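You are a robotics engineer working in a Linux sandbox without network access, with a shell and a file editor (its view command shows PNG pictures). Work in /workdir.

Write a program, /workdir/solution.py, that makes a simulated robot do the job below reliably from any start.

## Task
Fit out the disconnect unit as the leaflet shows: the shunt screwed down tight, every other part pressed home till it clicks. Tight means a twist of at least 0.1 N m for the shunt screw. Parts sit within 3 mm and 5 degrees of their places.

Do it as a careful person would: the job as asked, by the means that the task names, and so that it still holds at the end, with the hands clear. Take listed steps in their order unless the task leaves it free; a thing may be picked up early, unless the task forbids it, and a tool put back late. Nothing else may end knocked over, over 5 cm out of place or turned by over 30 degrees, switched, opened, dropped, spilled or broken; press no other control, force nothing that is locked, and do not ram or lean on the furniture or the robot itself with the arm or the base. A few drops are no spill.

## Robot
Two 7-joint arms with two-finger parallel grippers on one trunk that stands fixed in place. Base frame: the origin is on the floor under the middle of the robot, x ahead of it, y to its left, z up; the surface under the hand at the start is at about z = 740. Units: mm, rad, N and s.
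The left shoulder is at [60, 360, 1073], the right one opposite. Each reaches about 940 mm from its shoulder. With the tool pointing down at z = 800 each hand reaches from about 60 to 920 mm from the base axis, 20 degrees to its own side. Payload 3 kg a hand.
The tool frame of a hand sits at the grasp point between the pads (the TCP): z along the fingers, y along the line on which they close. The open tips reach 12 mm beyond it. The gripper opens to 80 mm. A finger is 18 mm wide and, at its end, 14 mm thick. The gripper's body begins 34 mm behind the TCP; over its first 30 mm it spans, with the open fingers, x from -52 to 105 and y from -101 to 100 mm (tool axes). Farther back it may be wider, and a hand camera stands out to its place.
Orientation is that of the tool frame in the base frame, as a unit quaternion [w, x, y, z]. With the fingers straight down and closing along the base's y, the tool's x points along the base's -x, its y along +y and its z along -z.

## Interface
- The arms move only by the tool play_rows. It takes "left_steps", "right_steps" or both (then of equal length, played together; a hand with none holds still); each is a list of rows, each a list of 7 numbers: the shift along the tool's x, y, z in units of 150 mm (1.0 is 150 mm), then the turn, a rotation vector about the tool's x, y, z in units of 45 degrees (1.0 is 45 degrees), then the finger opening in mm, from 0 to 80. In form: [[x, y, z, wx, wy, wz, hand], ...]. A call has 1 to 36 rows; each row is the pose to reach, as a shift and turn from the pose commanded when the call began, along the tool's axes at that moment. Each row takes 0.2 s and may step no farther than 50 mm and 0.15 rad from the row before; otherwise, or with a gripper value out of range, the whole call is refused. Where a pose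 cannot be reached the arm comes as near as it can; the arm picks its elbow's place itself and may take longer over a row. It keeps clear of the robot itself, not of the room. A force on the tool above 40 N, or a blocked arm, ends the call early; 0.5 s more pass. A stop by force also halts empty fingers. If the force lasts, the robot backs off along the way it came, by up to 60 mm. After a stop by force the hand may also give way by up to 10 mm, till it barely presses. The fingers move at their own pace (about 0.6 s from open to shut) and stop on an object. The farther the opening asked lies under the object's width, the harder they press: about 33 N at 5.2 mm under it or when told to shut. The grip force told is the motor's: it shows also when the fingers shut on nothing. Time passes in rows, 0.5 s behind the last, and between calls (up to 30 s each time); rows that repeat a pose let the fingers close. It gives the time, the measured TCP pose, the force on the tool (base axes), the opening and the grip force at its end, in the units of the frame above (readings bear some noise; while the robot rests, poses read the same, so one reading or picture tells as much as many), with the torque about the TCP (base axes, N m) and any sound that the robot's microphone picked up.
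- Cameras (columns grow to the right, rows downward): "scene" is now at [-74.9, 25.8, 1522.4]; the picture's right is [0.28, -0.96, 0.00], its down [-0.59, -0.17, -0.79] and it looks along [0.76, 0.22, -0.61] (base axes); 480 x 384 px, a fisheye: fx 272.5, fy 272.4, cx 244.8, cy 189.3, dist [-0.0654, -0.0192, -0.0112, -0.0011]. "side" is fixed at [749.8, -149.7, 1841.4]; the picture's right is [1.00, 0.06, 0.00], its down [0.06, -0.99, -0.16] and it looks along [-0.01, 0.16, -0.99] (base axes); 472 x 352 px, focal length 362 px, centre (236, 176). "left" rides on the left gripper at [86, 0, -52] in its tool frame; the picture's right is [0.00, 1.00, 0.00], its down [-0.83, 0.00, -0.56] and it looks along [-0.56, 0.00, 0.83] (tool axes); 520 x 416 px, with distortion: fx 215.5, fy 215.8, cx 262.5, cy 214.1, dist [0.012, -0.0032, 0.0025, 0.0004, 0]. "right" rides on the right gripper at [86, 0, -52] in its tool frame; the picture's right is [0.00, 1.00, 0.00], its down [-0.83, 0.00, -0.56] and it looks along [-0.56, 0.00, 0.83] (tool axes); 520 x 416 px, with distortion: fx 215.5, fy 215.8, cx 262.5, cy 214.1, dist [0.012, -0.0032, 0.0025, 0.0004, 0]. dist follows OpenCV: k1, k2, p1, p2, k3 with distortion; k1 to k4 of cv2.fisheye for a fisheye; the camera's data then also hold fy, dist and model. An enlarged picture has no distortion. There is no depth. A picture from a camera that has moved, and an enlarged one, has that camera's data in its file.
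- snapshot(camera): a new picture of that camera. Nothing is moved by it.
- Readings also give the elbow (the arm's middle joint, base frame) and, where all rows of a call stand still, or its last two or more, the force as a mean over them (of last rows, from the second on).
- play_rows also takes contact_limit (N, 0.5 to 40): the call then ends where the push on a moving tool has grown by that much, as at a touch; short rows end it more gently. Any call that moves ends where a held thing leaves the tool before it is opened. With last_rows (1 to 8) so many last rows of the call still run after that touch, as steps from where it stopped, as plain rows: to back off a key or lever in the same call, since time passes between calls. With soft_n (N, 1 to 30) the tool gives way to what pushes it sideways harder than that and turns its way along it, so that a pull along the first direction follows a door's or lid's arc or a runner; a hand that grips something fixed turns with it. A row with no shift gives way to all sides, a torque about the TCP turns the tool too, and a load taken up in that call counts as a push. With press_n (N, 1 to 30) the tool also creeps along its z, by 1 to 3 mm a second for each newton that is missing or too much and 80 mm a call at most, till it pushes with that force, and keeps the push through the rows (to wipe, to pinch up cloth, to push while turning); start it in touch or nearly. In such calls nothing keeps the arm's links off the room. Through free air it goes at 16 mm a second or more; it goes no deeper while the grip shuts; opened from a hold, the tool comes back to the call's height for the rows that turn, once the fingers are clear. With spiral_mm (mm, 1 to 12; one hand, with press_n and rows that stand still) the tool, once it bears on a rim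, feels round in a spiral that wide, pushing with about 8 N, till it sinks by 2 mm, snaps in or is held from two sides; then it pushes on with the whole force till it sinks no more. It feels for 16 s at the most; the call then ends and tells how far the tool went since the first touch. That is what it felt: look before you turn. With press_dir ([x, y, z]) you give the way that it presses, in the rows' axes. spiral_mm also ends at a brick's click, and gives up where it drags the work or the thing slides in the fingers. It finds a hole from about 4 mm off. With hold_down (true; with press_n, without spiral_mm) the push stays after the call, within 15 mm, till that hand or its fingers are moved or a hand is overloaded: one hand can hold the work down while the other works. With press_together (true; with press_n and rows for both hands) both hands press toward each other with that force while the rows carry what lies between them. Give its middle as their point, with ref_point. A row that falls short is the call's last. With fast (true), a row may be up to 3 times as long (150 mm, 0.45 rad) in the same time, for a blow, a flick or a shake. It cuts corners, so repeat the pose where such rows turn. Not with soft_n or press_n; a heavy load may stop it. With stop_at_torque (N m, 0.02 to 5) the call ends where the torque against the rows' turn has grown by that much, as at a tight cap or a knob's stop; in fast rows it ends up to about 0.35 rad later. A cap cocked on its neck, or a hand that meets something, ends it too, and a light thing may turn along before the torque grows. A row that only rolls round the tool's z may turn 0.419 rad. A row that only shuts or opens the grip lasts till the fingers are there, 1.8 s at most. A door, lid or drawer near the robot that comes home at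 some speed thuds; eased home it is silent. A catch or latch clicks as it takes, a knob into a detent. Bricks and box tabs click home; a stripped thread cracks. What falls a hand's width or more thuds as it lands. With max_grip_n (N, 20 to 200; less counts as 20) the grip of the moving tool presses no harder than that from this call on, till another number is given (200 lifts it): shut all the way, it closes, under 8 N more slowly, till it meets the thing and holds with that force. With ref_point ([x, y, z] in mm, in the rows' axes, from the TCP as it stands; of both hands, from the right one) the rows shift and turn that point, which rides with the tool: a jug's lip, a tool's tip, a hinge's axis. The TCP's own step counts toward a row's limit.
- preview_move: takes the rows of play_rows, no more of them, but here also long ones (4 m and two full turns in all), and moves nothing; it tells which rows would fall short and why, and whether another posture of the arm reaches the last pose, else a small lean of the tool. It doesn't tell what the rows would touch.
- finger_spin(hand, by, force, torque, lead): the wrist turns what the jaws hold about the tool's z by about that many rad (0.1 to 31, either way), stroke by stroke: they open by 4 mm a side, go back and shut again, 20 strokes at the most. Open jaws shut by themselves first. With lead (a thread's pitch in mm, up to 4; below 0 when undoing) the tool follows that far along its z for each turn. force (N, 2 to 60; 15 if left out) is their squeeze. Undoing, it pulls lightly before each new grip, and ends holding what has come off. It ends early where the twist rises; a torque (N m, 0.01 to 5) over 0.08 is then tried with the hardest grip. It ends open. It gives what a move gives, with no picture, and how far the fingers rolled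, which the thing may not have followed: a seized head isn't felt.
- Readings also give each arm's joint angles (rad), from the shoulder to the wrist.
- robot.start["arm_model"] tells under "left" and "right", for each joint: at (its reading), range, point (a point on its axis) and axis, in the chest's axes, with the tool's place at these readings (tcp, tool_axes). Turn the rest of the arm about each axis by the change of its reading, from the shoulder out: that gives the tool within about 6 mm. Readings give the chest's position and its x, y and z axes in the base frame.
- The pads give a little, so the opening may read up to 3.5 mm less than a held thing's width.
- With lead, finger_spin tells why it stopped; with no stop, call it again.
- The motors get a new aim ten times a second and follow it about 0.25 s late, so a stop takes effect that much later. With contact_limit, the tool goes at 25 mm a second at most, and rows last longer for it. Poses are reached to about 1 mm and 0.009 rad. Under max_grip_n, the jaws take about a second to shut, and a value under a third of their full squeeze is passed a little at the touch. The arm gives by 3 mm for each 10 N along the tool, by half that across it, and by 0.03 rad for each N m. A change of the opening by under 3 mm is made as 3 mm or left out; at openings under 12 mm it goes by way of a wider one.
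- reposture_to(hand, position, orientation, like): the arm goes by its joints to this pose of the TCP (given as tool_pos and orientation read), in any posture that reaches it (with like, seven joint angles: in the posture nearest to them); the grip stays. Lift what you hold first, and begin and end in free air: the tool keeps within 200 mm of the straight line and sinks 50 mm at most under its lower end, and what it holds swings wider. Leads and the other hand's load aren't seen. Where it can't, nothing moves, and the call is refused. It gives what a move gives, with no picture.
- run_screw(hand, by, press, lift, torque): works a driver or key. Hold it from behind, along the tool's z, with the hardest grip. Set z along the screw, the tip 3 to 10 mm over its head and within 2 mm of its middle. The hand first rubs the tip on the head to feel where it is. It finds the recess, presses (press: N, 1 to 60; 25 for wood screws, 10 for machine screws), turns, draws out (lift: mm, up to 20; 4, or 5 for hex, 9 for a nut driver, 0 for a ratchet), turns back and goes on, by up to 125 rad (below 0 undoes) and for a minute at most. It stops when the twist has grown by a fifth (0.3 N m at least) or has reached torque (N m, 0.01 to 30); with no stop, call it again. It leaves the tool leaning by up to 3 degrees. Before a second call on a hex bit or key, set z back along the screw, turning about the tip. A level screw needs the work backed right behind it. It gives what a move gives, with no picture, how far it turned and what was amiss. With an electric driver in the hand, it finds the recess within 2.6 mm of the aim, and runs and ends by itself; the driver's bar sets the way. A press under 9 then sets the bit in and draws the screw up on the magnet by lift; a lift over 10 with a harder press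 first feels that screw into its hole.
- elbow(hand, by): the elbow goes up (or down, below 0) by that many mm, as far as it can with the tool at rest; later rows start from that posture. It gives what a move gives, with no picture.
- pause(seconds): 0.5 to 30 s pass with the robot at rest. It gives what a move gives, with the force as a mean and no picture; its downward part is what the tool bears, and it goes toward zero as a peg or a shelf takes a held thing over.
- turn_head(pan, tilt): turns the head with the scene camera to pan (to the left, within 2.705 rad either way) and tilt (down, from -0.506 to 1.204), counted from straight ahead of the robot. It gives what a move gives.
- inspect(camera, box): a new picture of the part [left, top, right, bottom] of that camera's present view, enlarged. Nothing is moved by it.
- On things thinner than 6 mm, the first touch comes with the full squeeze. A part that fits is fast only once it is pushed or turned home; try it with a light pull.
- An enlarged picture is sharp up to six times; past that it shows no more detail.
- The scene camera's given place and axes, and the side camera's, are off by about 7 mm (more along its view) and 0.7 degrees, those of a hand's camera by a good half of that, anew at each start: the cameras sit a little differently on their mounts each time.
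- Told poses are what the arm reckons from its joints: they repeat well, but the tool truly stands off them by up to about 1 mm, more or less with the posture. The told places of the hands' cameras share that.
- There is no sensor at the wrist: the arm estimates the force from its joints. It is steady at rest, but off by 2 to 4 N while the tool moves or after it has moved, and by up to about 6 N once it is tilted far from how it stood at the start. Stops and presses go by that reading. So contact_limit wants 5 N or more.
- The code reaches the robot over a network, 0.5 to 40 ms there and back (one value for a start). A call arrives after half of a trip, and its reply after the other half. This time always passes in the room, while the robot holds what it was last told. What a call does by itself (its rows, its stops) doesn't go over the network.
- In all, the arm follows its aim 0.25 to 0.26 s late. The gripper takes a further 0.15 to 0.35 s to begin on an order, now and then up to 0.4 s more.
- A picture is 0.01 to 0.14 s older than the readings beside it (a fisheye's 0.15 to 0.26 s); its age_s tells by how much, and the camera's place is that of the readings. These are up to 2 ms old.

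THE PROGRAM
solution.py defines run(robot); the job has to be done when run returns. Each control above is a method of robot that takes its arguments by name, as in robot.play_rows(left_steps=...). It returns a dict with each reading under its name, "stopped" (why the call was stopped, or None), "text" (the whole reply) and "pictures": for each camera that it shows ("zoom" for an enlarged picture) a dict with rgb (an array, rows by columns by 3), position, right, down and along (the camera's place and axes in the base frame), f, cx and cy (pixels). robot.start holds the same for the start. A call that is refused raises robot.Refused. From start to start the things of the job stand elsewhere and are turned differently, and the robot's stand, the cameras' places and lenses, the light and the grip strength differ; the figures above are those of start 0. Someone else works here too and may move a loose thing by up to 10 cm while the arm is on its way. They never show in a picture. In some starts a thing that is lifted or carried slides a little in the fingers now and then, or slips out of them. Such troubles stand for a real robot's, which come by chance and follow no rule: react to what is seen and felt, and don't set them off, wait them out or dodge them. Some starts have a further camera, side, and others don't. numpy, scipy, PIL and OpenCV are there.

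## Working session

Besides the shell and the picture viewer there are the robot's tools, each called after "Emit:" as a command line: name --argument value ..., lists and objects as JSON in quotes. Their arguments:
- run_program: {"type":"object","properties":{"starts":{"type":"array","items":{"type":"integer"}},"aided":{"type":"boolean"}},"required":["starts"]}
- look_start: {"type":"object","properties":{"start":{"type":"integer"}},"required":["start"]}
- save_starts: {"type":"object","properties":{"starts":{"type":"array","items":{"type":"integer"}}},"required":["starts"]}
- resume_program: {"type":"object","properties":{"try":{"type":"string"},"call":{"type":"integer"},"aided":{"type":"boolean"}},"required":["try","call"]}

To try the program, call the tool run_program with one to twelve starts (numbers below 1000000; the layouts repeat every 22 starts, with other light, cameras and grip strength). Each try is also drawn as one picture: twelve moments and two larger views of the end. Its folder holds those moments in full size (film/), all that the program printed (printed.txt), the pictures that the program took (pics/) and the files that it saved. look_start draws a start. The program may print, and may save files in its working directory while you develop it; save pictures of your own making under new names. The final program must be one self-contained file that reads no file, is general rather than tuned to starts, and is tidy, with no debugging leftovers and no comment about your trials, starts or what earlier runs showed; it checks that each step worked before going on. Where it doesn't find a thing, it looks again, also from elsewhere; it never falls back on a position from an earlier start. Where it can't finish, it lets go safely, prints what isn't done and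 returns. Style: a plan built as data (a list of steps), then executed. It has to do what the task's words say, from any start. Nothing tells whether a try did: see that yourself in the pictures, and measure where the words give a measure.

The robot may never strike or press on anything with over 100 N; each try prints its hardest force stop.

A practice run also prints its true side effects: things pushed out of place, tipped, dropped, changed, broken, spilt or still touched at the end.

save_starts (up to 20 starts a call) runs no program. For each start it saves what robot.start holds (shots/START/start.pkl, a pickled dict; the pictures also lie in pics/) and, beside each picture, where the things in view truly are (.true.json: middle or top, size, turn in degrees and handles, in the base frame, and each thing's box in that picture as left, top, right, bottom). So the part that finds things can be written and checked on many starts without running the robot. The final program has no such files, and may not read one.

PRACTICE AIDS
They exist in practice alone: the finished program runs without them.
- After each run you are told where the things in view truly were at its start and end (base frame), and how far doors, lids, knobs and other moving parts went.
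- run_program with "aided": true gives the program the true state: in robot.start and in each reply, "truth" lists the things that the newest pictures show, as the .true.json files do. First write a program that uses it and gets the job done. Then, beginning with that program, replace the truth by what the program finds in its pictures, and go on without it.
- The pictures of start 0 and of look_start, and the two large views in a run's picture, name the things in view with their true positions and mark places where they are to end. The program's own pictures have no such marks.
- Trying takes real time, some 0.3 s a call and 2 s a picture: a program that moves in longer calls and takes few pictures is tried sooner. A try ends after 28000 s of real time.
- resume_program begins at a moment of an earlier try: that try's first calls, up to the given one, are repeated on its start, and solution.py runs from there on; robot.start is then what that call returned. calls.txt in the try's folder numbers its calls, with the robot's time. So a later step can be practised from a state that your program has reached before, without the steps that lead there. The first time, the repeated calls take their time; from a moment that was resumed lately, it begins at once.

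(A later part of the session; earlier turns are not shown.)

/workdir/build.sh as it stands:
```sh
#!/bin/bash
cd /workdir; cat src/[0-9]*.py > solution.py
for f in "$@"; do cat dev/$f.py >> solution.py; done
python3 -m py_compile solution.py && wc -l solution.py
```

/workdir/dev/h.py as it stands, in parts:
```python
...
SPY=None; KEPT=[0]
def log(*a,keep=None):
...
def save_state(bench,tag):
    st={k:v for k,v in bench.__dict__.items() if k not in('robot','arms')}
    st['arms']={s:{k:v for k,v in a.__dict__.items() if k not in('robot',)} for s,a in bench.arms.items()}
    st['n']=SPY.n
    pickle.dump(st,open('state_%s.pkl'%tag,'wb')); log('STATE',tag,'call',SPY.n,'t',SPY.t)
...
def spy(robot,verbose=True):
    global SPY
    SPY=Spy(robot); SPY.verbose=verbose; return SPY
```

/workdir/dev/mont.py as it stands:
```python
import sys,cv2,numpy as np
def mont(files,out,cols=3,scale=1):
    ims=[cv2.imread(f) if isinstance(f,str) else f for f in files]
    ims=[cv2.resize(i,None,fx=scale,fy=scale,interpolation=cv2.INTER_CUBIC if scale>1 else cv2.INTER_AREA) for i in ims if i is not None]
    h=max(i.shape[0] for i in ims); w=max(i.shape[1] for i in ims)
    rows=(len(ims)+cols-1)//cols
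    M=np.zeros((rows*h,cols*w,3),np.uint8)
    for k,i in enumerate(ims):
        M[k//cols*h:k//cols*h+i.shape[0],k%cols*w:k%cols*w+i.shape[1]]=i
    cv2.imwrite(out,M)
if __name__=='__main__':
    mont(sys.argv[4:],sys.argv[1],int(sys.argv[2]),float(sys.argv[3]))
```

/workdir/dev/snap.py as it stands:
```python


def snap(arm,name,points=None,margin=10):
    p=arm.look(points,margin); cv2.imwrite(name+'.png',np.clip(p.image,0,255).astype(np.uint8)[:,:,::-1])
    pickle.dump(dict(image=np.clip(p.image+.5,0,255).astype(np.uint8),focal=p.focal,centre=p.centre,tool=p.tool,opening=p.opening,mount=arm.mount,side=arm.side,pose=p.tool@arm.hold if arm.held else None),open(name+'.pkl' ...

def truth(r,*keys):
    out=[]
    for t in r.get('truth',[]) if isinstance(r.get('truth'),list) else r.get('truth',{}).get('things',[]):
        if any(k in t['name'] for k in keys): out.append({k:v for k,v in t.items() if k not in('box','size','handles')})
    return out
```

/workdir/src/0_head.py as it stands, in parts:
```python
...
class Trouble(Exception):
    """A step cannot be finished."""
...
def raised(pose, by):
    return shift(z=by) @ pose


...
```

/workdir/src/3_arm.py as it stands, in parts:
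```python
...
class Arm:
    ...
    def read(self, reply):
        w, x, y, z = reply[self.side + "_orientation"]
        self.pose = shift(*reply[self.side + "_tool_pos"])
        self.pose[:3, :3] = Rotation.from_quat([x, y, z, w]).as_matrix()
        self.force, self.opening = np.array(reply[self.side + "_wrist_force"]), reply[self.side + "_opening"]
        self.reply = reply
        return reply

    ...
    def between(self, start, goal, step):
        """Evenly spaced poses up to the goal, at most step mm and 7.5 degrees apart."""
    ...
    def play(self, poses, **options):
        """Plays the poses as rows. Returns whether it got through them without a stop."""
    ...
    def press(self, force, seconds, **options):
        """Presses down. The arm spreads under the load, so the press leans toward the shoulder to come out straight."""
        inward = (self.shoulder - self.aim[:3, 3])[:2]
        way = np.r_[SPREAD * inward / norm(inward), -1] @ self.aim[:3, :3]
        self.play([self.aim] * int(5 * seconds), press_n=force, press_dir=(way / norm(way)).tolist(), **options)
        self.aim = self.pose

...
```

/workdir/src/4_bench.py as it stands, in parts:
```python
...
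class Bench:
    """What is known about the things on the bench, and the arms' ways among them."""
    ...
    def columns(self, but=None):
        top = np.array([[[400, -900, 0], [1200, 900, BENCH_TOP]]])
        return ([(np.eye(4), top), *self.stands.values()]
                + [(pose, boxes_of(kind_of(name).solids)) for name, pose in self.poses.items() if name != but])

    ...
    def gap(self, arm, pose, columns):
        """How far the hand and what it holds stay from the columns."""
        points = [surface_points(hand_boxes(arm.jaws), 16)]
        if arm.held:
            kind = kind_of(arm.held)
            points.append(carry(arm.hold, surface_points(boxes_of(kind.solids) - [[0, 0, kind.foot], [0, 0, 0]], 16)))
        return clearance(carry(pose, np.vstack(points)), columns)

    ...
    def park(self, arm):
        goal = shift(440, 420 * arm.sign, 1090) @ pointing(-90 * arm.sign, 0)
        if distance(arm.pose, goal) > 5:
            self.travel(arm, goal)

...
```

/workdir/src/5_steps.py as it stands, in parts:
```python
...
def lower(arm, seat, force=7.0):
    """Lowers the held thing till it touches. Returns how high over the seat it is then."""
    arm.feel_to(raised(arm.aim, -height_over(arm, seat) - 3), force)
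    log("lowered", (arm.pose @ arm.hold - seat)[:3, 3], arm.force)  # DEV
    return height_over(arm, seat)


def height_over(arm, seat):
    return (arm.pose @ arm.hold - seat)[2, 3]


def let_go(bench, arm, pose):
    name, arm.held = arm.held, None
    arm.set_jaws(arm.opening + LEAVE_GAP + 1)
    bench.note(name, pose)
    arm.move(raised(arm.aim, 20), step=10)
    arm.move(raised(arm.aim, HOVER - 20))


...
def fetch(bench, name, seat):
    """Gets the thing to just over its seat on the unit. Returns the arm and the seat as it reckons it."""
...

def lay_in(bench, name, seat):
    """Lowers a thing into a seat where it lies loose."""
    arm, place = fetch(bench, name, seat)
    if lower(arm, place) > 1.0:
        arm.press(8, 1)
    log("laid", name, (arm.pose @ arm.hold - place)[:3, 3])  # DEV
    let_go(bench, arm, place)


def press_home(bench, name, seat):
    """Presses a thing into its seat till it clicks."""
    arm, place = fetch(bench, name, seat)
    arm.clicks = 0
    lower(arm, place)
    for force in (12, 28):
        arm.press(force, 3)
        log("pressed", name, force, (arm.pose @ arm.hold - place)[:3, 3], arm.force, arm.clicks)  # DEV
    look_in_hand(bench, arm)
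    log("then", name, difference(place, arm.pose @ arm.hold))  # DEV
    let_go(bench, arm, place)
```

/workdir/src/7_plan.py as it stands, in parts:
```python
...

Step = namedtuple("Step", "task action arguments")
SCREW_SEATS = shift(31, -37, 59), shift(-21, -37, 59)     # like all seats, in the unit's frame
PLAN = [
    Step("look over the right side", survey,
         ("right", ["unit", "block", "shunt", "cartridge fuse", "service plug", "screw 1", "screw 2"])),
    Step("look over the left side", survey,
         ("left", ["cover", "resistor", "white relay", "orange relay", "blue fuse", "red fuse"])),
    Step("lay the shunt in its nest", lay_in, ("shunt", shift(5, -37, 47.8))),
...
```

```bash
cd /workdir
python3 - <<'E'
s=open('/workdir/src/5_steps.py').read()
i=s.index('def lay_in')
s=s[:i]+'''def lay_in(bench, name, seat):
    """Lowers a thing into a seat where it lies loose."""
    arm, place = fetch(bench, name, seat)
    lower(arm, place)
    for options in ({}, {"spiral_mm": 2.5}):
        if height_over(arm, place) > 1.5:
            arm.press(8, 1, **options)
            log("laid", name, options, (arm.pose @ arm.hold - place)[:3, 3])  # DEV
    if height_over(arm, place) > 1.8:
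        raise Trouble(f"the {name} does not sink into its place")
    let_go(bench, arm, bench.poses["unit"] @ seat)


def press_home(bench, name, seat):
    """Presses a thing into its seat till it clicks."""
    arm, place = fetch(bench, name, seat)
    arm.clicks = 0
    lower(arm, place)
    for force, options in ((12, {}), (24, {}), (30, {}), (30, {"spiral_mm": 2.5})):
        if not arm.clicks:
            arm.press(force, 3, **options)
            log("pressed", name, force, options, (arm.pose @ arm.hold - place)[:3, 3], arm.force, arm.clicks)  # DEV
    if not arm.clicks or height_over(arm, place) > 5:
        raise Trouble(f"the {name} has not clicked home")
    let_go(bench, arm, bench.poses["unit"] @ seat)


'''
open('/workdir/src/5_steps.py','w').write(s)
s=open('/workdir/src/7_plan.py').read()
i=s.index('def run')
s=s[:i]+'''def back_off(bench):
    """After trouble: notes what has left the jaws, and raises the hands from what they touch."""
    for arm in bench.arms.values():
        arm.aim = arm.pose
        arm.play([arm.aim] * 3)
        if arm.held and arm.opening < 4:
            arm.held = None
        if bench.gap(arm, arm.pose, bench.columns()) < 20:
            arm.play(arm.between(arm.aim, raised(arm.aim, 35), 6))


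def carry_out(bench, step):
    for _ in range(TRIES):
        try:
            log("==", step.task)  # DEV
            step.action(bench, *step.arguments)
            return True
        except (Trouble, bench.robot.Refused) as trouble:
            print(f"{step.task}: {trouble}")
            on_trouble(bench)  # DEV
            back_off(bench)
    return False


def run(robot):
    robot = spy(robot, False)  # DEV
    bench = Bench(robot)
    for number, step in enumerate(PLAN):
        if not carry_out(bench, step):
            print("Not done:", "; ".join(step.task for step in PLAN[number:]))
            break
        save_state(bench, str(number))  # DEV
    else:
        print("The unit is fitted out.")
    for arm in bench.arms.values():
        bench.park(arm)
'''
s=s.replace('Step = namedtuple','TRIES = 4\nStep = namedtuple')
open('/workdir/src/7_plan.py','w').write(s)
s=open('/workdir/dev/snap.py').read()
s+='''
NT=[0]
def on_trouble(bench):
    import traceback,sys
    NT[0]+=1; e=sys.exc_info()[1]
    log('TROUBLE',NT[0],e,'at',[f.name for f in traceback.extract_tb(e.__traceback__)][1:],'call',SPY.n)
    save_state(bench,'t%d'%NT[0])
'''
open('/workdir/dev/snap.py','w').write(s)
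E
./build.sh draw h snap
```

```text
1249 solution.py
```

Emit:
run_program --starts '[3,4,5,6,7,8]' --aided true

```text
start 3: the program ran to its end; ended at 202 s after 128 calls; force stops 0; side effects: du shunt is still touched; picture: runs/023_start3/film.png
truly, at the start (base frame, mm): copper shunt middle [902.0, -275.0, 750.0], turned -111.0 degrees; shunt screw middle [748.0, -362.0, 762.0], turned -92.0 degrees; shunt screw middle [747.0, -392.0, 762.0], turned -92.0 degrees; cartridge fuse middle [751.0, -300.0, 771.0], turned -92.0 degrees; precharge resistor middle [693.0, 200.0, 761.0], turned -65.0 degrees; precharge relay middle [616.0, 369.0, 765.0], turned -65.0 degrees; heater relay middle [637.0, 324.0, 765.0], turned -65.0 degrees; large blade fuse middle [657.0, 280.0, 763.0], turned -65.0 degrees; large blade fuse middle [671.0, 249.0, 763.0], turned -65.0 degrees; clear cover middle [888.0, 248.0, 776.0], turned -88.0 degrees; service plug middle [745.0, -438.0, 771.0], turned -92.0 degrees; relay holder middle [657.0, 280.0, 749.0], turned -65.0 degrees; fuse holder middle [748.0, -362.0, 755.0], turned -92.0 degrees; electric cross screwdriver middle [859.0, -423.0, 899.0], turned -54.0 degrees
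truly, at the end (base frame, mm): copper shunt middle [440.0, -415.0, 1078.0], turned -180.0 degrees; shunt screw middle [748.0, -362.0, 762.0], turned -92.0 degrees; shunt screw middle [747.0, -392.0, 762.0], turned -92.0 degrees; cartridge fuse middle [751.0, -300.0, 771.0], turned -92.0 degrees; precharge resistor middle [693.0, 200.0, 761.0], turned -65.0 degrees; precharge relay middle [616.0, 369.0, 765.0], turned -65.0 degrees; heater relay middle [637.0, 324.0, 765.0], turned -65.0 degrees; large blade fuse middle [657.0, 280.0, 763.0], turned -65.0 degrees; large blade fuse middle [671.0, 249.0, 763.0], turned -65.0 degrees; clear cover middle [888.0, 248.0, 776.0], turned -88.0 degrees; service plug middle [745.0, -438.0, 771.0], turned -92.0 degrees; relay holder middle [657.0, 280.0, 749.0], turned -65.0 degrees
truly, parts that move: electric cross screwdriver shaft turns from 0 (shut) to 360 (open) degrees: -0 at the start, -0 to -0 on the way, -0 at the end; way bar (green end pushed in: it drives in; red: o slides from -5 (shut) to 5 (open) mm: 5 at the start, 5 to 5 on the way, 5 at the end
lay the shunt in its nest: the shunt does not sink into its place
lay the shunt in its nest: the shunt does not sink into its place
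lay the shunt in its nest: the shunt does not sink into its place
lay the shunt in its nest: the shunt does not sink into its place
Not done: lay the shunt in its nest; stand the first screw in the shunt; stand the second screw in the shunt; tighten the first screw; tighten the second screw; put the driver back; press the resistor home; press the cartridge fuse home; press the white relay home; press the orange relay home; press the blue fuse home; press the red fuse home; press the cover home; press the service plug home

start 4: the program ran to its end; ended at 165 s after 102 calls; force stops 0; side effects: du shunt is still touched; picture: runs/023_start4/film.png
truly, at the start (base frame, mm): copper shunt middle [887.0, -227.0, 750.0], turned -101.0 degrees; shunt screw middle [767.0, -332.0, 762.0], turned -86.0 degrees; shunt screw middle [769.0, -362.0, 762.0], turned -86.0 degrees; cartridge fuse middle [763.0, -270.0, 771.0], turned -86.0 degrees; precharge resistor middle [688.0, 152.0, 761.0], turned -94.0 degrees; precharge relay middle [701.0, 337.0, 765.0], turned -94.0 degrees; heater relay middle [698.0, 287.0, 765.0], turned -94.0 degrees; large blade fuse middle [694.0, 240.0, 763.0], turned -94.0 degrees; large blade fuse middle [692.0, 206.0, 763.0], turned -94.0 degrees; clear cover middle [851.0, 300.0, 776.0], turned -88.0 degrees; service plug middle [772.0, -408.0, 771.0], turned -86.0 degrees; fuse holder middle [767.0, -332.0, 755.0], turned -86.0 degrees; electric cross screwdriver middle [912.0, -335.0, 899.0], turned -91.0 degrees; relay holder middle [694.0, 240.0, 749.0], turned -94.0 degrees; way bar (green end pushed in: it drives in; red: o middle [907.0, -335.0, 848.0], slid to 5.0 (shut -5.0, open 5.0); electric cross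 screwdriver shaft middle [912.0, -335.0, 795.0], turned to -0.0 degrees (shut 0.0, open 360.0)
truly, at the end (base frame, mm): copper shunt middle [439.0, -418.0, 1077.0], turned -180.0 degrees; shunt screw middle [767.0, -332.0, 762.0], turned -86.0 degrees; shunt screw middle [769.0, -362.0, 762.0], turned -86.0 degrees; cartridge fuse middle [763.0, -270.0, 771.0], turned -86.0 degrees; precharge resistor middle [688.0, 152.0, 761.0], turned -94.0 degrees; precharge relay middle [701.0, 337.0, 765.0], turned -94.0 degrees; heater relay middle [698.0, 287.0, 765.0], turned -94.0 degrees; large blade fuse middle [694.0, 240.0, 763.0], turned -94.0 degrees; large blade fuse middle [692.0, 206.0, 763.0], turned -94.0 degrees; clear cover middle [851.0, 300.0, 776.0], turned -88.0 degrees; service plug middle [772.0, -408.0, 771.0], turned -86.0 degrees
truly, parts that move: way bar (green end pushed in: it drives in; red: o slides from -5 (shut) to 5 (open) mm: 5 at the start, 5 to 5 on the way, 5 at the end; electric cross screwdriver shaft turns from 0 (shut) to 360 (open) degrees: -0 at the start, -0 to -0 on the way, -0 at the end
lay the shunt in its nest: the shunt does not sink into its place
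lay the shunt in its nest: the shunt does not sink into its place
lay the shunt in its nest: the shunt does not sink into its place
lay the shunt in its nest: there is no place to put the shunt down
Not done: lay the shunt in its nest; stand the first screw in the shunt; stand the second screw in the shunt; tighten the first screw; tighten the second screw; put the driver back; press the resistor home; press the cartridge fuse home; press the white relay home; press the orange relay home; press the blue fuse home; press the red fuse home; press the cover home; press the service plug home

start 5: the program crashed; ended at 279 s after 174 calls; force stops 0; side effects: du driver power is still touched; picture: runs/023_start5/film.png
truly, at the start (base frame, mm): copper shunt middle [808.0, -282.0, 750.0], turned -95.0 degrees; shunt screw middle [676.0, -355.0, 762.0], turned -99.0 degrees; shunt screw middle [671.0, -385.0, 762.0], turned -99.0 degrees; cartridge fuse middle [687.0, -294.0, 771.0], turned -99.0 degrees; precharge resistor middle [637.0, 184.0, 761.0], turned -93.0 degrees; precharge relay middle [646.0, 370.0, 765.0], turned -93.0 degrees; heater relay middle [644.0, 320.0, 765.0], turned -93.0 degrees; large blade fuse middle [641.0, 272.0, 763.0], turned -93.0 degrees; large blade fuse middle [640.0, 238.0, 763.0], turned -93.0 degrees; clear cover middle [794.0, 302.0, 776.0], turned -77.0 degrees; service plug middle [664.0, -430.0, 771.0], turned -99.0 degrees; fuse holder middle [676.0, -355.0, 755.0], turned -99.0 degrees; relay holder middle [641.0, 272.0, 749.0], turned -93.0 degrees; electric cross screwdriver middle [957.0, -360.0, 899.0], turned -91.0 degrees; way bar (green end pushed in: it drives in; red: o middle [952.0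, -360.0, 848.0], slid to 5.0 (shut -5.0, open 5.0); electric cross screwdriver shaft middle [958.0, -360.0, 795.0], turned to -0.0 degrees (shut 0.0, open 360.0)
truly, at the end (base frame, mm): copper shunt middle [733.0, -55.0, 797.0], turned 90.0 degrees; cartridge fuse middle [687.0, -294.0, 771.0], turned -99.0 degrees; precharge resistor middle [637.0, 184.0, 761.0], turned -93.0 degrees; precharge relay middle [646.0, 370.0, 765.0], turned -93.0 degrees; heater relay middle [644.0, 320.0, 765.0], turned -93.0 degrees; large blade fuse middle [641.0, 272.0, 763.0], turned -93.0 degrees; large blade fuse middle [640.0, 238.0, 763.0], turned -93.0 degrees; clear cover middle [794.0, 302.0, 776.0], turned -77.0 degrees; service plug middle [663.0, -430.0, 771.0], turned -99.0 degrees; electric cross screwdriver middle [963.0, -362.0, 986.0], turned -91.0 degrees; tool block middle [958.0, -360.0, 775.0], turned -91.0 degrees; fuse holder middle [676.0, -355.0, 755.0], turned -99.0 degrees; leaflet middle [1066.0, -17.0, 873.0], turned -94.0 degrees; relay holder middle [641.0, 272.0, 749.0], turned -93.0 degrees
truly, parts that move: way bar (green end pushed in: it drives in; red: o slides from -5 (shut) to 5 (open) mm: 5 at the start, 5 to 5 on the way, 5 at the end; electric cross screwdriver shaft turns from 0 (shut) to 360 (open) degrees: -0 at the start, -3824.2 to -0 on the way, -3824.2 at the end
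Traceback (most recent call last):
  File "solution.py", line 1172, in run
    if not carry_out(bench, step):
           ~~~~~~~~~^^^^^^^^^^^^^
  File "solution.py", line 1159, in carry_out
    step.action(bench, *step.arguments)
    ~~~~~~~~~~~^^^^^^^^^^^^^^^^^^^^^^^^
  File "solution.py", line 1100, in return_driver
    log("block", difference(bench.poses["block"], block_seen))  # DEV
                 ~~~~~~~~~~^^^^^^^^^^^^^^^^^^^^^^^^^^^^^^^^^^
  File "solution.py", line 44, in difference
    step = inv(a) @ b
           ~~~~~~~^~~
ValueError: matmul: Input operand 1 does not have enough dimensions (has 0, gufunc core with signature (n?,k),(k,m?)->(n?,m?) requires 1)

start 6: the program ran to its end; ended at 359 s after 210 calls; force stops 0; side effects: none; picture: runs/023_start6/film.png
truly, at the start (base frame, mm): copper shunt middle [850.0, -256.0, 750.0], turned -92.0 degrees; shunt screw middle [682.0, -349.0, 762.0], turned -95.0 degrees; shunt screw middle [680.0, -379.0, 762.0], turned -95.0 degrees; cartridge fuse middle [688.0, -288.0, 771.0], turned -95.0 degrees; precharge resistor middle [607.0, 78.0, 761.0], turned -122.0 degrees; precharge relay middle [706.0, 235.0, 765.0], turned -122.0 degrees; heater relay middle [680.0, 193.0, 765.0], turned -122.0 degrees; large blade fuse middle [654.0, 152.0, 763.0], turned -122.0 degrees; large blade fuse middle [636.0, 123.0, 763.0], turned -122.0 degrees; clear cover middle [849.0, 289.0, 776.0], turned -81.0 degrees; service plug middle [676.0, -425.0, 771.0], turned -95.0 degrees; fuse holder middle [682.0, -349.0, 755.0], turned -95.0 degrees; relay holder middle [654.0, 152.0, 749.0], turned -122.0 degrees; electric cross screwdriver middle [935.0, -354.0, 899.0], turned -94.0 degrees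; way bar (green end pushed in: it drives in; red: o middle [930.0, -354.0, 848.0], slid to 5.0 (shut -5.0, open 5.0); electric cross screwdriver shaft middle [935.0, -354.0, 795.0], turned to -0.0 degrees (shut 0.0, open 360.0)
truly, at the end (base frame, mm): copper shunt middle [733.0, -56.0, 797.0], turned -90.0 degrees; shunt screw middle [733.0, -29.0, 791.0], turned 165.0 degrees; shunt screw middle [733.0, -81.0, 791.0], turned -166.0 degrees; cartridge fuse middle [688.0, -288.0, 771.0], turned -95.0 degrees; precharge resistor middle [807.0, -76.0, 790.0], turned 90.0 degrees; precharge relay middle [706.0, 235.0, 765.0], turned -122.0 degrees; heater relay middle [680.0, 193.0, 765.0], turned -122.0 degrees; large blade fuse middle [654.0, 152.0, 763.0], turned -122.0 degrees; large blade fuse middle [636.0, 123.0, 763.0], turned -122.0 degrees; clear cover middle [849.0, 289.0, 776.0], turned -81.0 degrees; service plug middle [676.0, -425.0, 771.0], turned -95.0 degrees; fuse holder middle [682.0, -349.0, 755.0], turned -95.0 degrees
truly, parts that move: way bar (green end pushed in: it drives in; red: o slides from -5 (shut) to 5 (open) mm: 5 at the start, 5 to 5 on the way, 5 at the end; electric cross screwdriver shaft turns from 0 (shut) to 360 (open) degrees: -0 at the start, -3846.6 to -0 on the way, -3846.6 at the end
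press the cartridge fuse home: no hand can get at the cartridge fuse
press the cartridge fuse home: no hand can get at the cartridge fuse
press the cartridge fuse home: no hand can get at the cartridge fuse
press the cartridge fuse home: no hand can get at the cartridge fuse
Not done: press the cartridge fuse home; press the white relay home; press the orange relay home; press the blue fuse home; press the red fuse home; press the cover home; press the service plug home

start 7: the program ran to its end; ended at 654 s after 351 calls; force stops 1, the hardest at 40 N; side effects: du main is still touched; picture: runs/023_start7/film.png
truly, at the start (base frame, mm): copper shunt middle [899.0, -178.0, 750.0], turned -75.0 degrees; shunt screw middle [658.0, -235.0, 762.0], turned -64.0 degrees; shunt screw middle [671.0, -262.0, 762.0], turned -64.0 degrees; cartridge fuse middle [631.0, -179.0, 771.0], turned -64.0 degrees; precharge resistor middle [716.0, 184.0, 761.0], turned -86.0 degrees; precharge relay middle [702.0, 370.0, 765.0], turned -86.0 degrees; heater relay middle [706.0, 320.0, 765.0], turned -86.0 degrees; large blade fuse middle [710.0, 272.0, 763.0], turned -86.0 degrees; large blade fuse middle [712.0, 238.0, 763.0], turned -86.0 degrees; clear cover middle [843.0, 243.0, 776.0], turned -80.0 degrees; service plug middle [691.0, -303.0, 771.0], turned -64.0 degrees; relay holder middle [710.0, 272.0, 749.0], turned -86.0 degrees; fuse holder middle [658.0, -235.0, 755.0], turned -64.0 degrees; electric cross screwdriver middle [873.0, -377.0, 899.0], turned -97.0 degrees; way bar (green end pushed in: it drives in; red: o middle [868.0, -377.0, 848.0], slid to 5.0 (shut -5.0, open 5.0)
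truly, at the end (base frame, mm): copper shunt middle [733.0, -55.0, 797.0], turned -90.0 degrees; shunt screw middle [733.0, -81.0, 791.0], turned 151.0 degrees; shunt screw middle [733.0, -29.0, 791.0], turned -173.0 degrees; cartridge fuse middle [440.0, -405.0, 1088.0], turned -90.0 degrees; precharge resistor middle [806.0, -75.0, 790.0], turned -90.0 degrees; precharge relay middle [702.0, 370.0, 765.0], turned -86.0 degrees; heater relay middle [706.0, 320.0, 765.0], turned -86.0 degrees; large blade fuse middle [710.0, 272.0, 763.0], turned -86.0 degrees; large blade fuse middle [712.0, 238.0, 763.0], turned -86.0 degrees; clear cover middle [843.0, 243.0, 776.0], turned -80.0 degrees; service plug middle [691.0, -303.0, 771.0], turned -64.0 degrees; fuse holder middle [658.0, -235.0, 755.0], turned -64.0 degrees
truly, parts that move: way bar (green end pushed in: it drives in; red: o slides from -5 (shut) to 5 (open) mm: 5 at the start, 5 to 5 on the way, 5 at the end; electric cross screwdriver shaft turns from 0 (shut) to 360 (open) degrees: -0 at the start, -3914.2 to -0 on the way, -3914.2 at the end
press the cartridge fuse home: the cartridge fuse could not be picked up
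press the cartridge fuse home: the cartridge fuse could not be picked up
press the cartridge fuse home: the cartridge fuse has not clicked home
press the cartridge fuse home: the cartridge fuse has not clicked home
Not done: press the cartridge fuse home; press the white relay home; press the orange relay home; press the blue fuse home; press the red fuse home; press the cover home; press the service plug home

start 8: the program ran to its end; ended at 510 s after 342 calls; force stops 0; side effects: du main is still touched; picture: runs/023_start8/film.png
truly, at the start (base frame, mm): copper shunt middle [869.0, -256.0, 750.0], turned -60.0 degrees; shunt screw middle [634.0, -314.0, 762.0], turned -112.0 degrees; shunt screw middle [623.0, -342.0, 762.0], turned -112.0 degrees; cartridge fuse middle [658.0, -257.0, 771.0], turned -112.0 degrees; precharge resistor middle [708.0, 174.0, 761.0], turned -89.0 degrees; precharge relay middle [706.0, 360.0, 765.0], turned -89.0 degrees; heater relay middle [706.0, 310.0, 765.0], turned -89.0 degrees; large blade fuse middle [707.0, 262.0, 763.0], turned -89.0 degrees; large blade fuse middle [708.0, 228.0, 763.0], turned -89.0 degrees; clear cover middle [850.0, 296.0, 776.0], turned -97.0 degrees; service plug middle [606.0, -385.0, 771.0], turned -112.0 degrees; relay holder middle [707.0, 262.0, 749.0], turned -89.0 degrees; fuse holder middle [634.0, -314.0, 755.0], turned -112.0 degrees; electric cross screwdriver middle [846.0, -372.0, 899.0], turned -106.0 degrees; way bar (green end pushed in: it drives in; red: o middle [842.0, -371.0, 848.0], slid to 5.0 (shut -5.0, open 5.0); electric cross screwdriver shaft middle [847.0, -372.0, 795.0], turned to -0.0 degrees (shut 0.0, open 360.0)
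truly, at the end (base frame, mm): copper shunt middle [733.0, -56.0, 797.0], turned -90.0 degrees; shunt screw middle [733.0, -29.0, 791.0], turned -125.0 degrees; shunt screw middle [733.0, -81.0, 791.0], turned -171.0 degrees; cartridge fuse middle [441.0, -420.0, 1086.0], turned -90.0 degrees; precharge resistor middle [807.0, -75.0, 790.0], turned -90.0 degrees; precharge relay middle [706.0, 360.0, 765.0], turned -89.0 degrees; heater relay middle [706.0, 310.0, 765.0], turned -89.0 degrees; large blade fuse middle [707.0, 262.0, 763.0], turned -89.0 degrees; large blade fuse middle [708.0, 228.0, 763.0], turned -89.0 degrees; clear cover middle [850.0, 296.0, 776.0], turned -97.0 degrees; service plug middle [606.0, -385.0, 771.0], turned -112.0 degrees; fuse holder middle [634.0, -314.0, 755.0], turned -112.0 degrees; electric cross screwdriver middle [845.0, -370.0, 899.0], turned -108.0 degrees
truly, parts that move: way bar (green end pushed in: it drives in; red: o slides from -5 (shut) to 5 (open) mm: 5 at the start, 5 to 5 on the way, 5 at the end; electric cross screwdriver shaft turns from 0 (shut) to 360 (open) degrees: -0 at the start, -3843.7 to -0 on the way, -3843.7 at the end
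press the cartridge fuse home: the cartridge fuse has not clicked home
press the cartridge fuse home: the cartridge fuse has not clicked home
press the cartridge fuse home: the cartridge fuse has not clicked home
press the cartridge fuse home: the cartridge fuse has not clicked home
Not done: press the cartridge fuse home; press the white relay home; press the orange relay home; press the blue fuse home; press the red fuse home; press the cover home; press the service plug home
```

```bash
cd /workdir && cat > dev/tr.sh <<'E'
#!/bin/bash
# tr.sh RUN PATTERN [N]: non-call lines of the trace from the first match on
f=/workdir/runs/$1/trace.txt
awk -v p="$2" '$0~p{on=1} on' $f | grep -v -E "^  \[|^unit|^STATE" | sed -E 's/ +/ /g; s/\[ /[/g' | cut -c1-${4:-140} | head -${3:-20}
E
chmod +x dev/tr.sh; dev/tr.sh 023_start3 "lay the shunt" 10; dev/tr.sh 023_start4 "lay the shunt" 10;  dev/tr.sh 023_start7 "cartridge" 24; dev/tr.sh 023_start8 "cartridge" 11; cd runs; python3 ../dev/mont.py ../view/m1.png 4 0.5 023_start3/k00[124].jpg 023_start4/k002.jpg
```

```text
== lay the shunt in its nest
seen shunt [5.83 -5.32 0.18 -0.01 -0.12 -0.05] tool [902.87 -274.79 762.04 0.02 158.9 28.98] 32
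seen shunt [-1.22 1.44 -0.07 0.03 0.03 -0.15] tool [900.78 -274.23 763.66 -0.03 -141.05 138.82] 32
in hand shunt [-0.29 0.07 0.1 -0.07 2.11 -0.01] 0.15 k001
in hand shunt [0.65 -0.1 -0.1 0.02 2.5 0.04] 0.19 k002
lowered [-0.47 0.13 4.68] [0.7 0.9 2. ]
laid shunt {} [-0.71 -0.56 4.57]
laid shunt {'spiral_mm': 2.5} [-2.53 -6.13 4.17]
TROUBLE 1 the shunt does not sink into its place at ['lay_in'] call 81
== lay the shunt in its nest
== lay the shunt in its nest
seen shunt [2.16 -1.66 -0.21 0.04 -0.03 0.07] tool [885.96 -226.34 761.62 -0. -156.05 148.62] 32
in hand shunt [0.44 -0.01 -0.04 -0.05 1.5 0.02] 0.14 k001
in hand shunt [-0.09 -0.04 -0.07 0.02 0.19 -0. ] 0.14 k002
lowered [-0.06 1. 4.45] [2. 0.7 2.7]
laid shunt {} [-0.51 0.43 4.55]
laid shunt {'spiral_mm': 2.5} [-5.43 -6.11 4.46]
TROUBLE 1 the shunt does not sink into its place at ['lay_in'] call 67
== lay the shunt in its nest
in hand shunt [0.18 0.01 -0.06 -0.05 0.47 0. ] 0.15 k004
== press the cartridge fuse home
seen cartridge fuse [-7.93 -2.87 0.02 0. 0. -0.02] tool [638.91 -193.58 778.02 0. -180. 116.31] 14
seen cartridge fuse [0.12 0.01 0.11 0. 0. 0.04] tool [638.84 -193.48 778.13 0. -180. 116.35] 14
seen cartridge fuse [-0.26 0.13 0.05 0. 0. 0.1 ] tool [638.84 -193.77 778.18 0. -179.99 116.45] 14
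seen cartridge fuse [0.13 0.04 0.06 0. 0. -0.08] tool [638.74 -193.67 778.24 0. -179.99 116.38] 14
seen cartridge fuse [-0.26 -0.3 0.03 0. 0. 0.06] tool [639.13 -193.77 778.27 0. -179.99 116.44] 14
seen cartridge fuse [0.05 0.32 0.06 0. 0. -0.8 ] tool [638.82 -193.86 778.33 0. -179.98 115.64] 14
TROUBLE 1 the cartridge fuse could not be picked up at ['press_home', 'fetch', 'pick'] call 270
== press the cartridge fuse home
seen cartridge fuse [0.15 -0.09 0.03 -0. 0. 0.75] tool [638.84 -193.68 778.36 0. -179.98 116.39] 14
seen cartridge fuse [0.08 -0.32 0.04 0. 0. -0.02] tool [639.09 -193.47 778.4 0. -179.98 116.36] 14
seen cartridge fuse [-0.48 0.21 -0.01 -0. 0. -0.06] tool [639.11 -194. 778.39 0. -179.97 116.31] 14
seen cartridge fuse [0.16 -0.07 0.05 0. 0. 0.08] tool [639.1 -193.82 778.44 0. -179.97 116.39] 14
seen cartridge fuse [-0.02 0.05 0.04 0. 0. -0.05] tool [639.06 -193.87 778.48 0. -179.97 116.35] 14
seen cartridge fuse [-0.09 -0.06 0.01 -0. 0. -0.05] tool [639.16 -193.92 778.49 0. -179.96 116.29] 14
TROUBLE 2 the cartridge fuse could not be picked up at ['press_home', 'fetch', 'pick'] call 303
== press the cartridge fuse home
seen cartridge fuse [-0.09 -0.09 0.03 0. 0. 0.1 ] tool [639.28 -193.96 778.51 0. -179.96 116.39] 14
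seen cartridge fuse [-0.05 0.49 -0.03 -0. 0.01 -1.01] tool [638.86 -194.23 778.49 0. -179.95 115.38] 14
in hand cartridge fuse [0.02 -0.04 0.24 0.01 -0.28 0.01] 0.99 k029
in hand cartridge fuse [0. -0.02 0.09 0.01 -0.29 0. ] 0.99 k030
lowered [-0.03 0.53 6.63] [0.6 0.7 -0.7]
pressed cartridge fuse 12 {} [0.25 0.27 3.63] [1.1 -1. 11.4] 0
pressed cartridge fuse 24 {} [-0.27 -0.37 0.63] [-3.5 -3.3 26.3] 0
== press the cartridge fuse home
seen cartridge fuse [1.63 1.68 -0.01 -0. -0.01 -0.15] tool [658.75 -255.58 777.99 -0. 179.99 68.11] 14
in hand cartridge fuse [-0.02 0.01 0.02 -0. -0.9 -0.02] 1.0 k029
in hand cartridge fuse [-0.01 0.01 0.14 -0. -0.52 -0.02] 0.98 k030
lowered [0.21 -0.27 11.66] [0. 3.6 0.5]
pressed cartridge fuse 12 {} [0.19 0.82 9.76] [-0.5 5.1 11.6] 0
pressed cartridge fuse 24 {} [0.06 1.47 5.26] [3. 6.8 23.7] 0
pressed cartridge fuse 30 {} [0.06 1.49 5.16] [2. 6. 29.4] 0
pressed cartridge fuse 30 {'spiral_mm': 2.5} [-0.11 1.48 5.06] [0.2 1.9 2. ] 0
TROUBLE 1 the cartridge fuse has not clicked home at ['press_home'] call 294
== press the cartridge fuse home
```

View /workdir/view/m1.png

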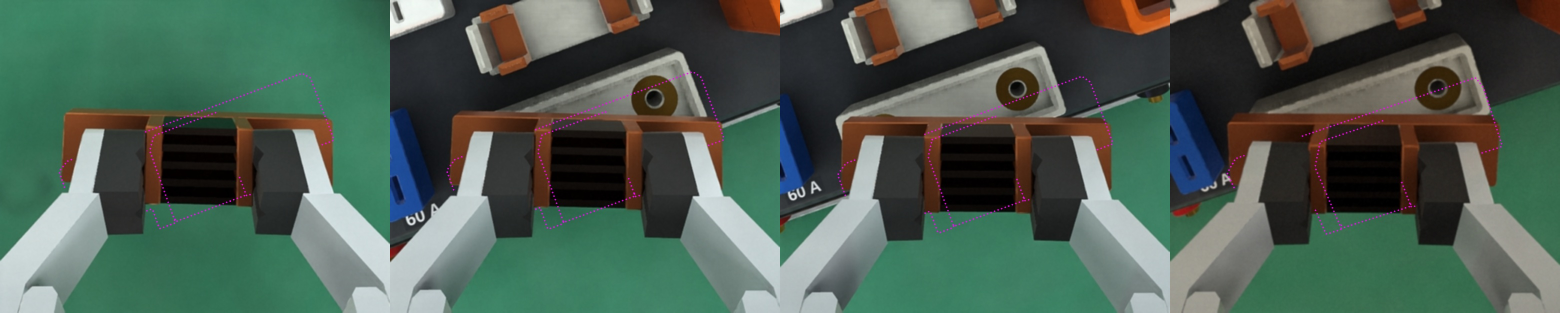

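```bash
cd /workdir && ls && wc -l src/*.py dev/*.py && cat build.sh
```

```text
__pycache__
build.sh
dev
pics
runs
shots
solution.py
src
start0
view
    73 src/0_head.py
   169 src/1_things.py
   226 src/2_vision.py
   157 src/3_arm.py
   236 src/4_bench.py
   159 src/5_steps.py
    86 src/6_driver.py
    73 src/7_plan.py
    10 dev/draw.py
   105 dev/fit0.py
    29 dev/g_fing.py
    33 dev/g_parts.py
    32 dev/g_unit.py
    17 dev/g_unit2.py
    42 dev/h.py
    31 dev/lay.py
    60 dev/lib0.py
    12 dev/mont.py
    14 dev/o1.py
     9 dev/o10.py
    28 dev/o11.py
    19 dev/o12.py
    13 dev/o13.py
     5 dev/o2.py
    26 dev/o3.py
    34 dev/o4.py
    34 dev/o4b.py
    20 dev/o5.py
    29 dev/o6.py
     8 dev/o7.py
    33 dev/o8.py
    30 dev/o9.py
    27 dev/off.py
    15 dev/ortho.py
    18 dev/snap.py
    10 dev/summ.py
    47 dev/t1.py
    27 dev/t2.py
    17 dev/t3.py
     9 dev/t4.py
    26 dev/t_gather.py
  2048 total
#!/bin/bash
cd /workdir; cat src/[0-9]*.py > solution.py
for f in "$@"; do cat dev/$f.py >> solution.py; done
python3 -m py_compile solution.py && wc -l solution.py
```

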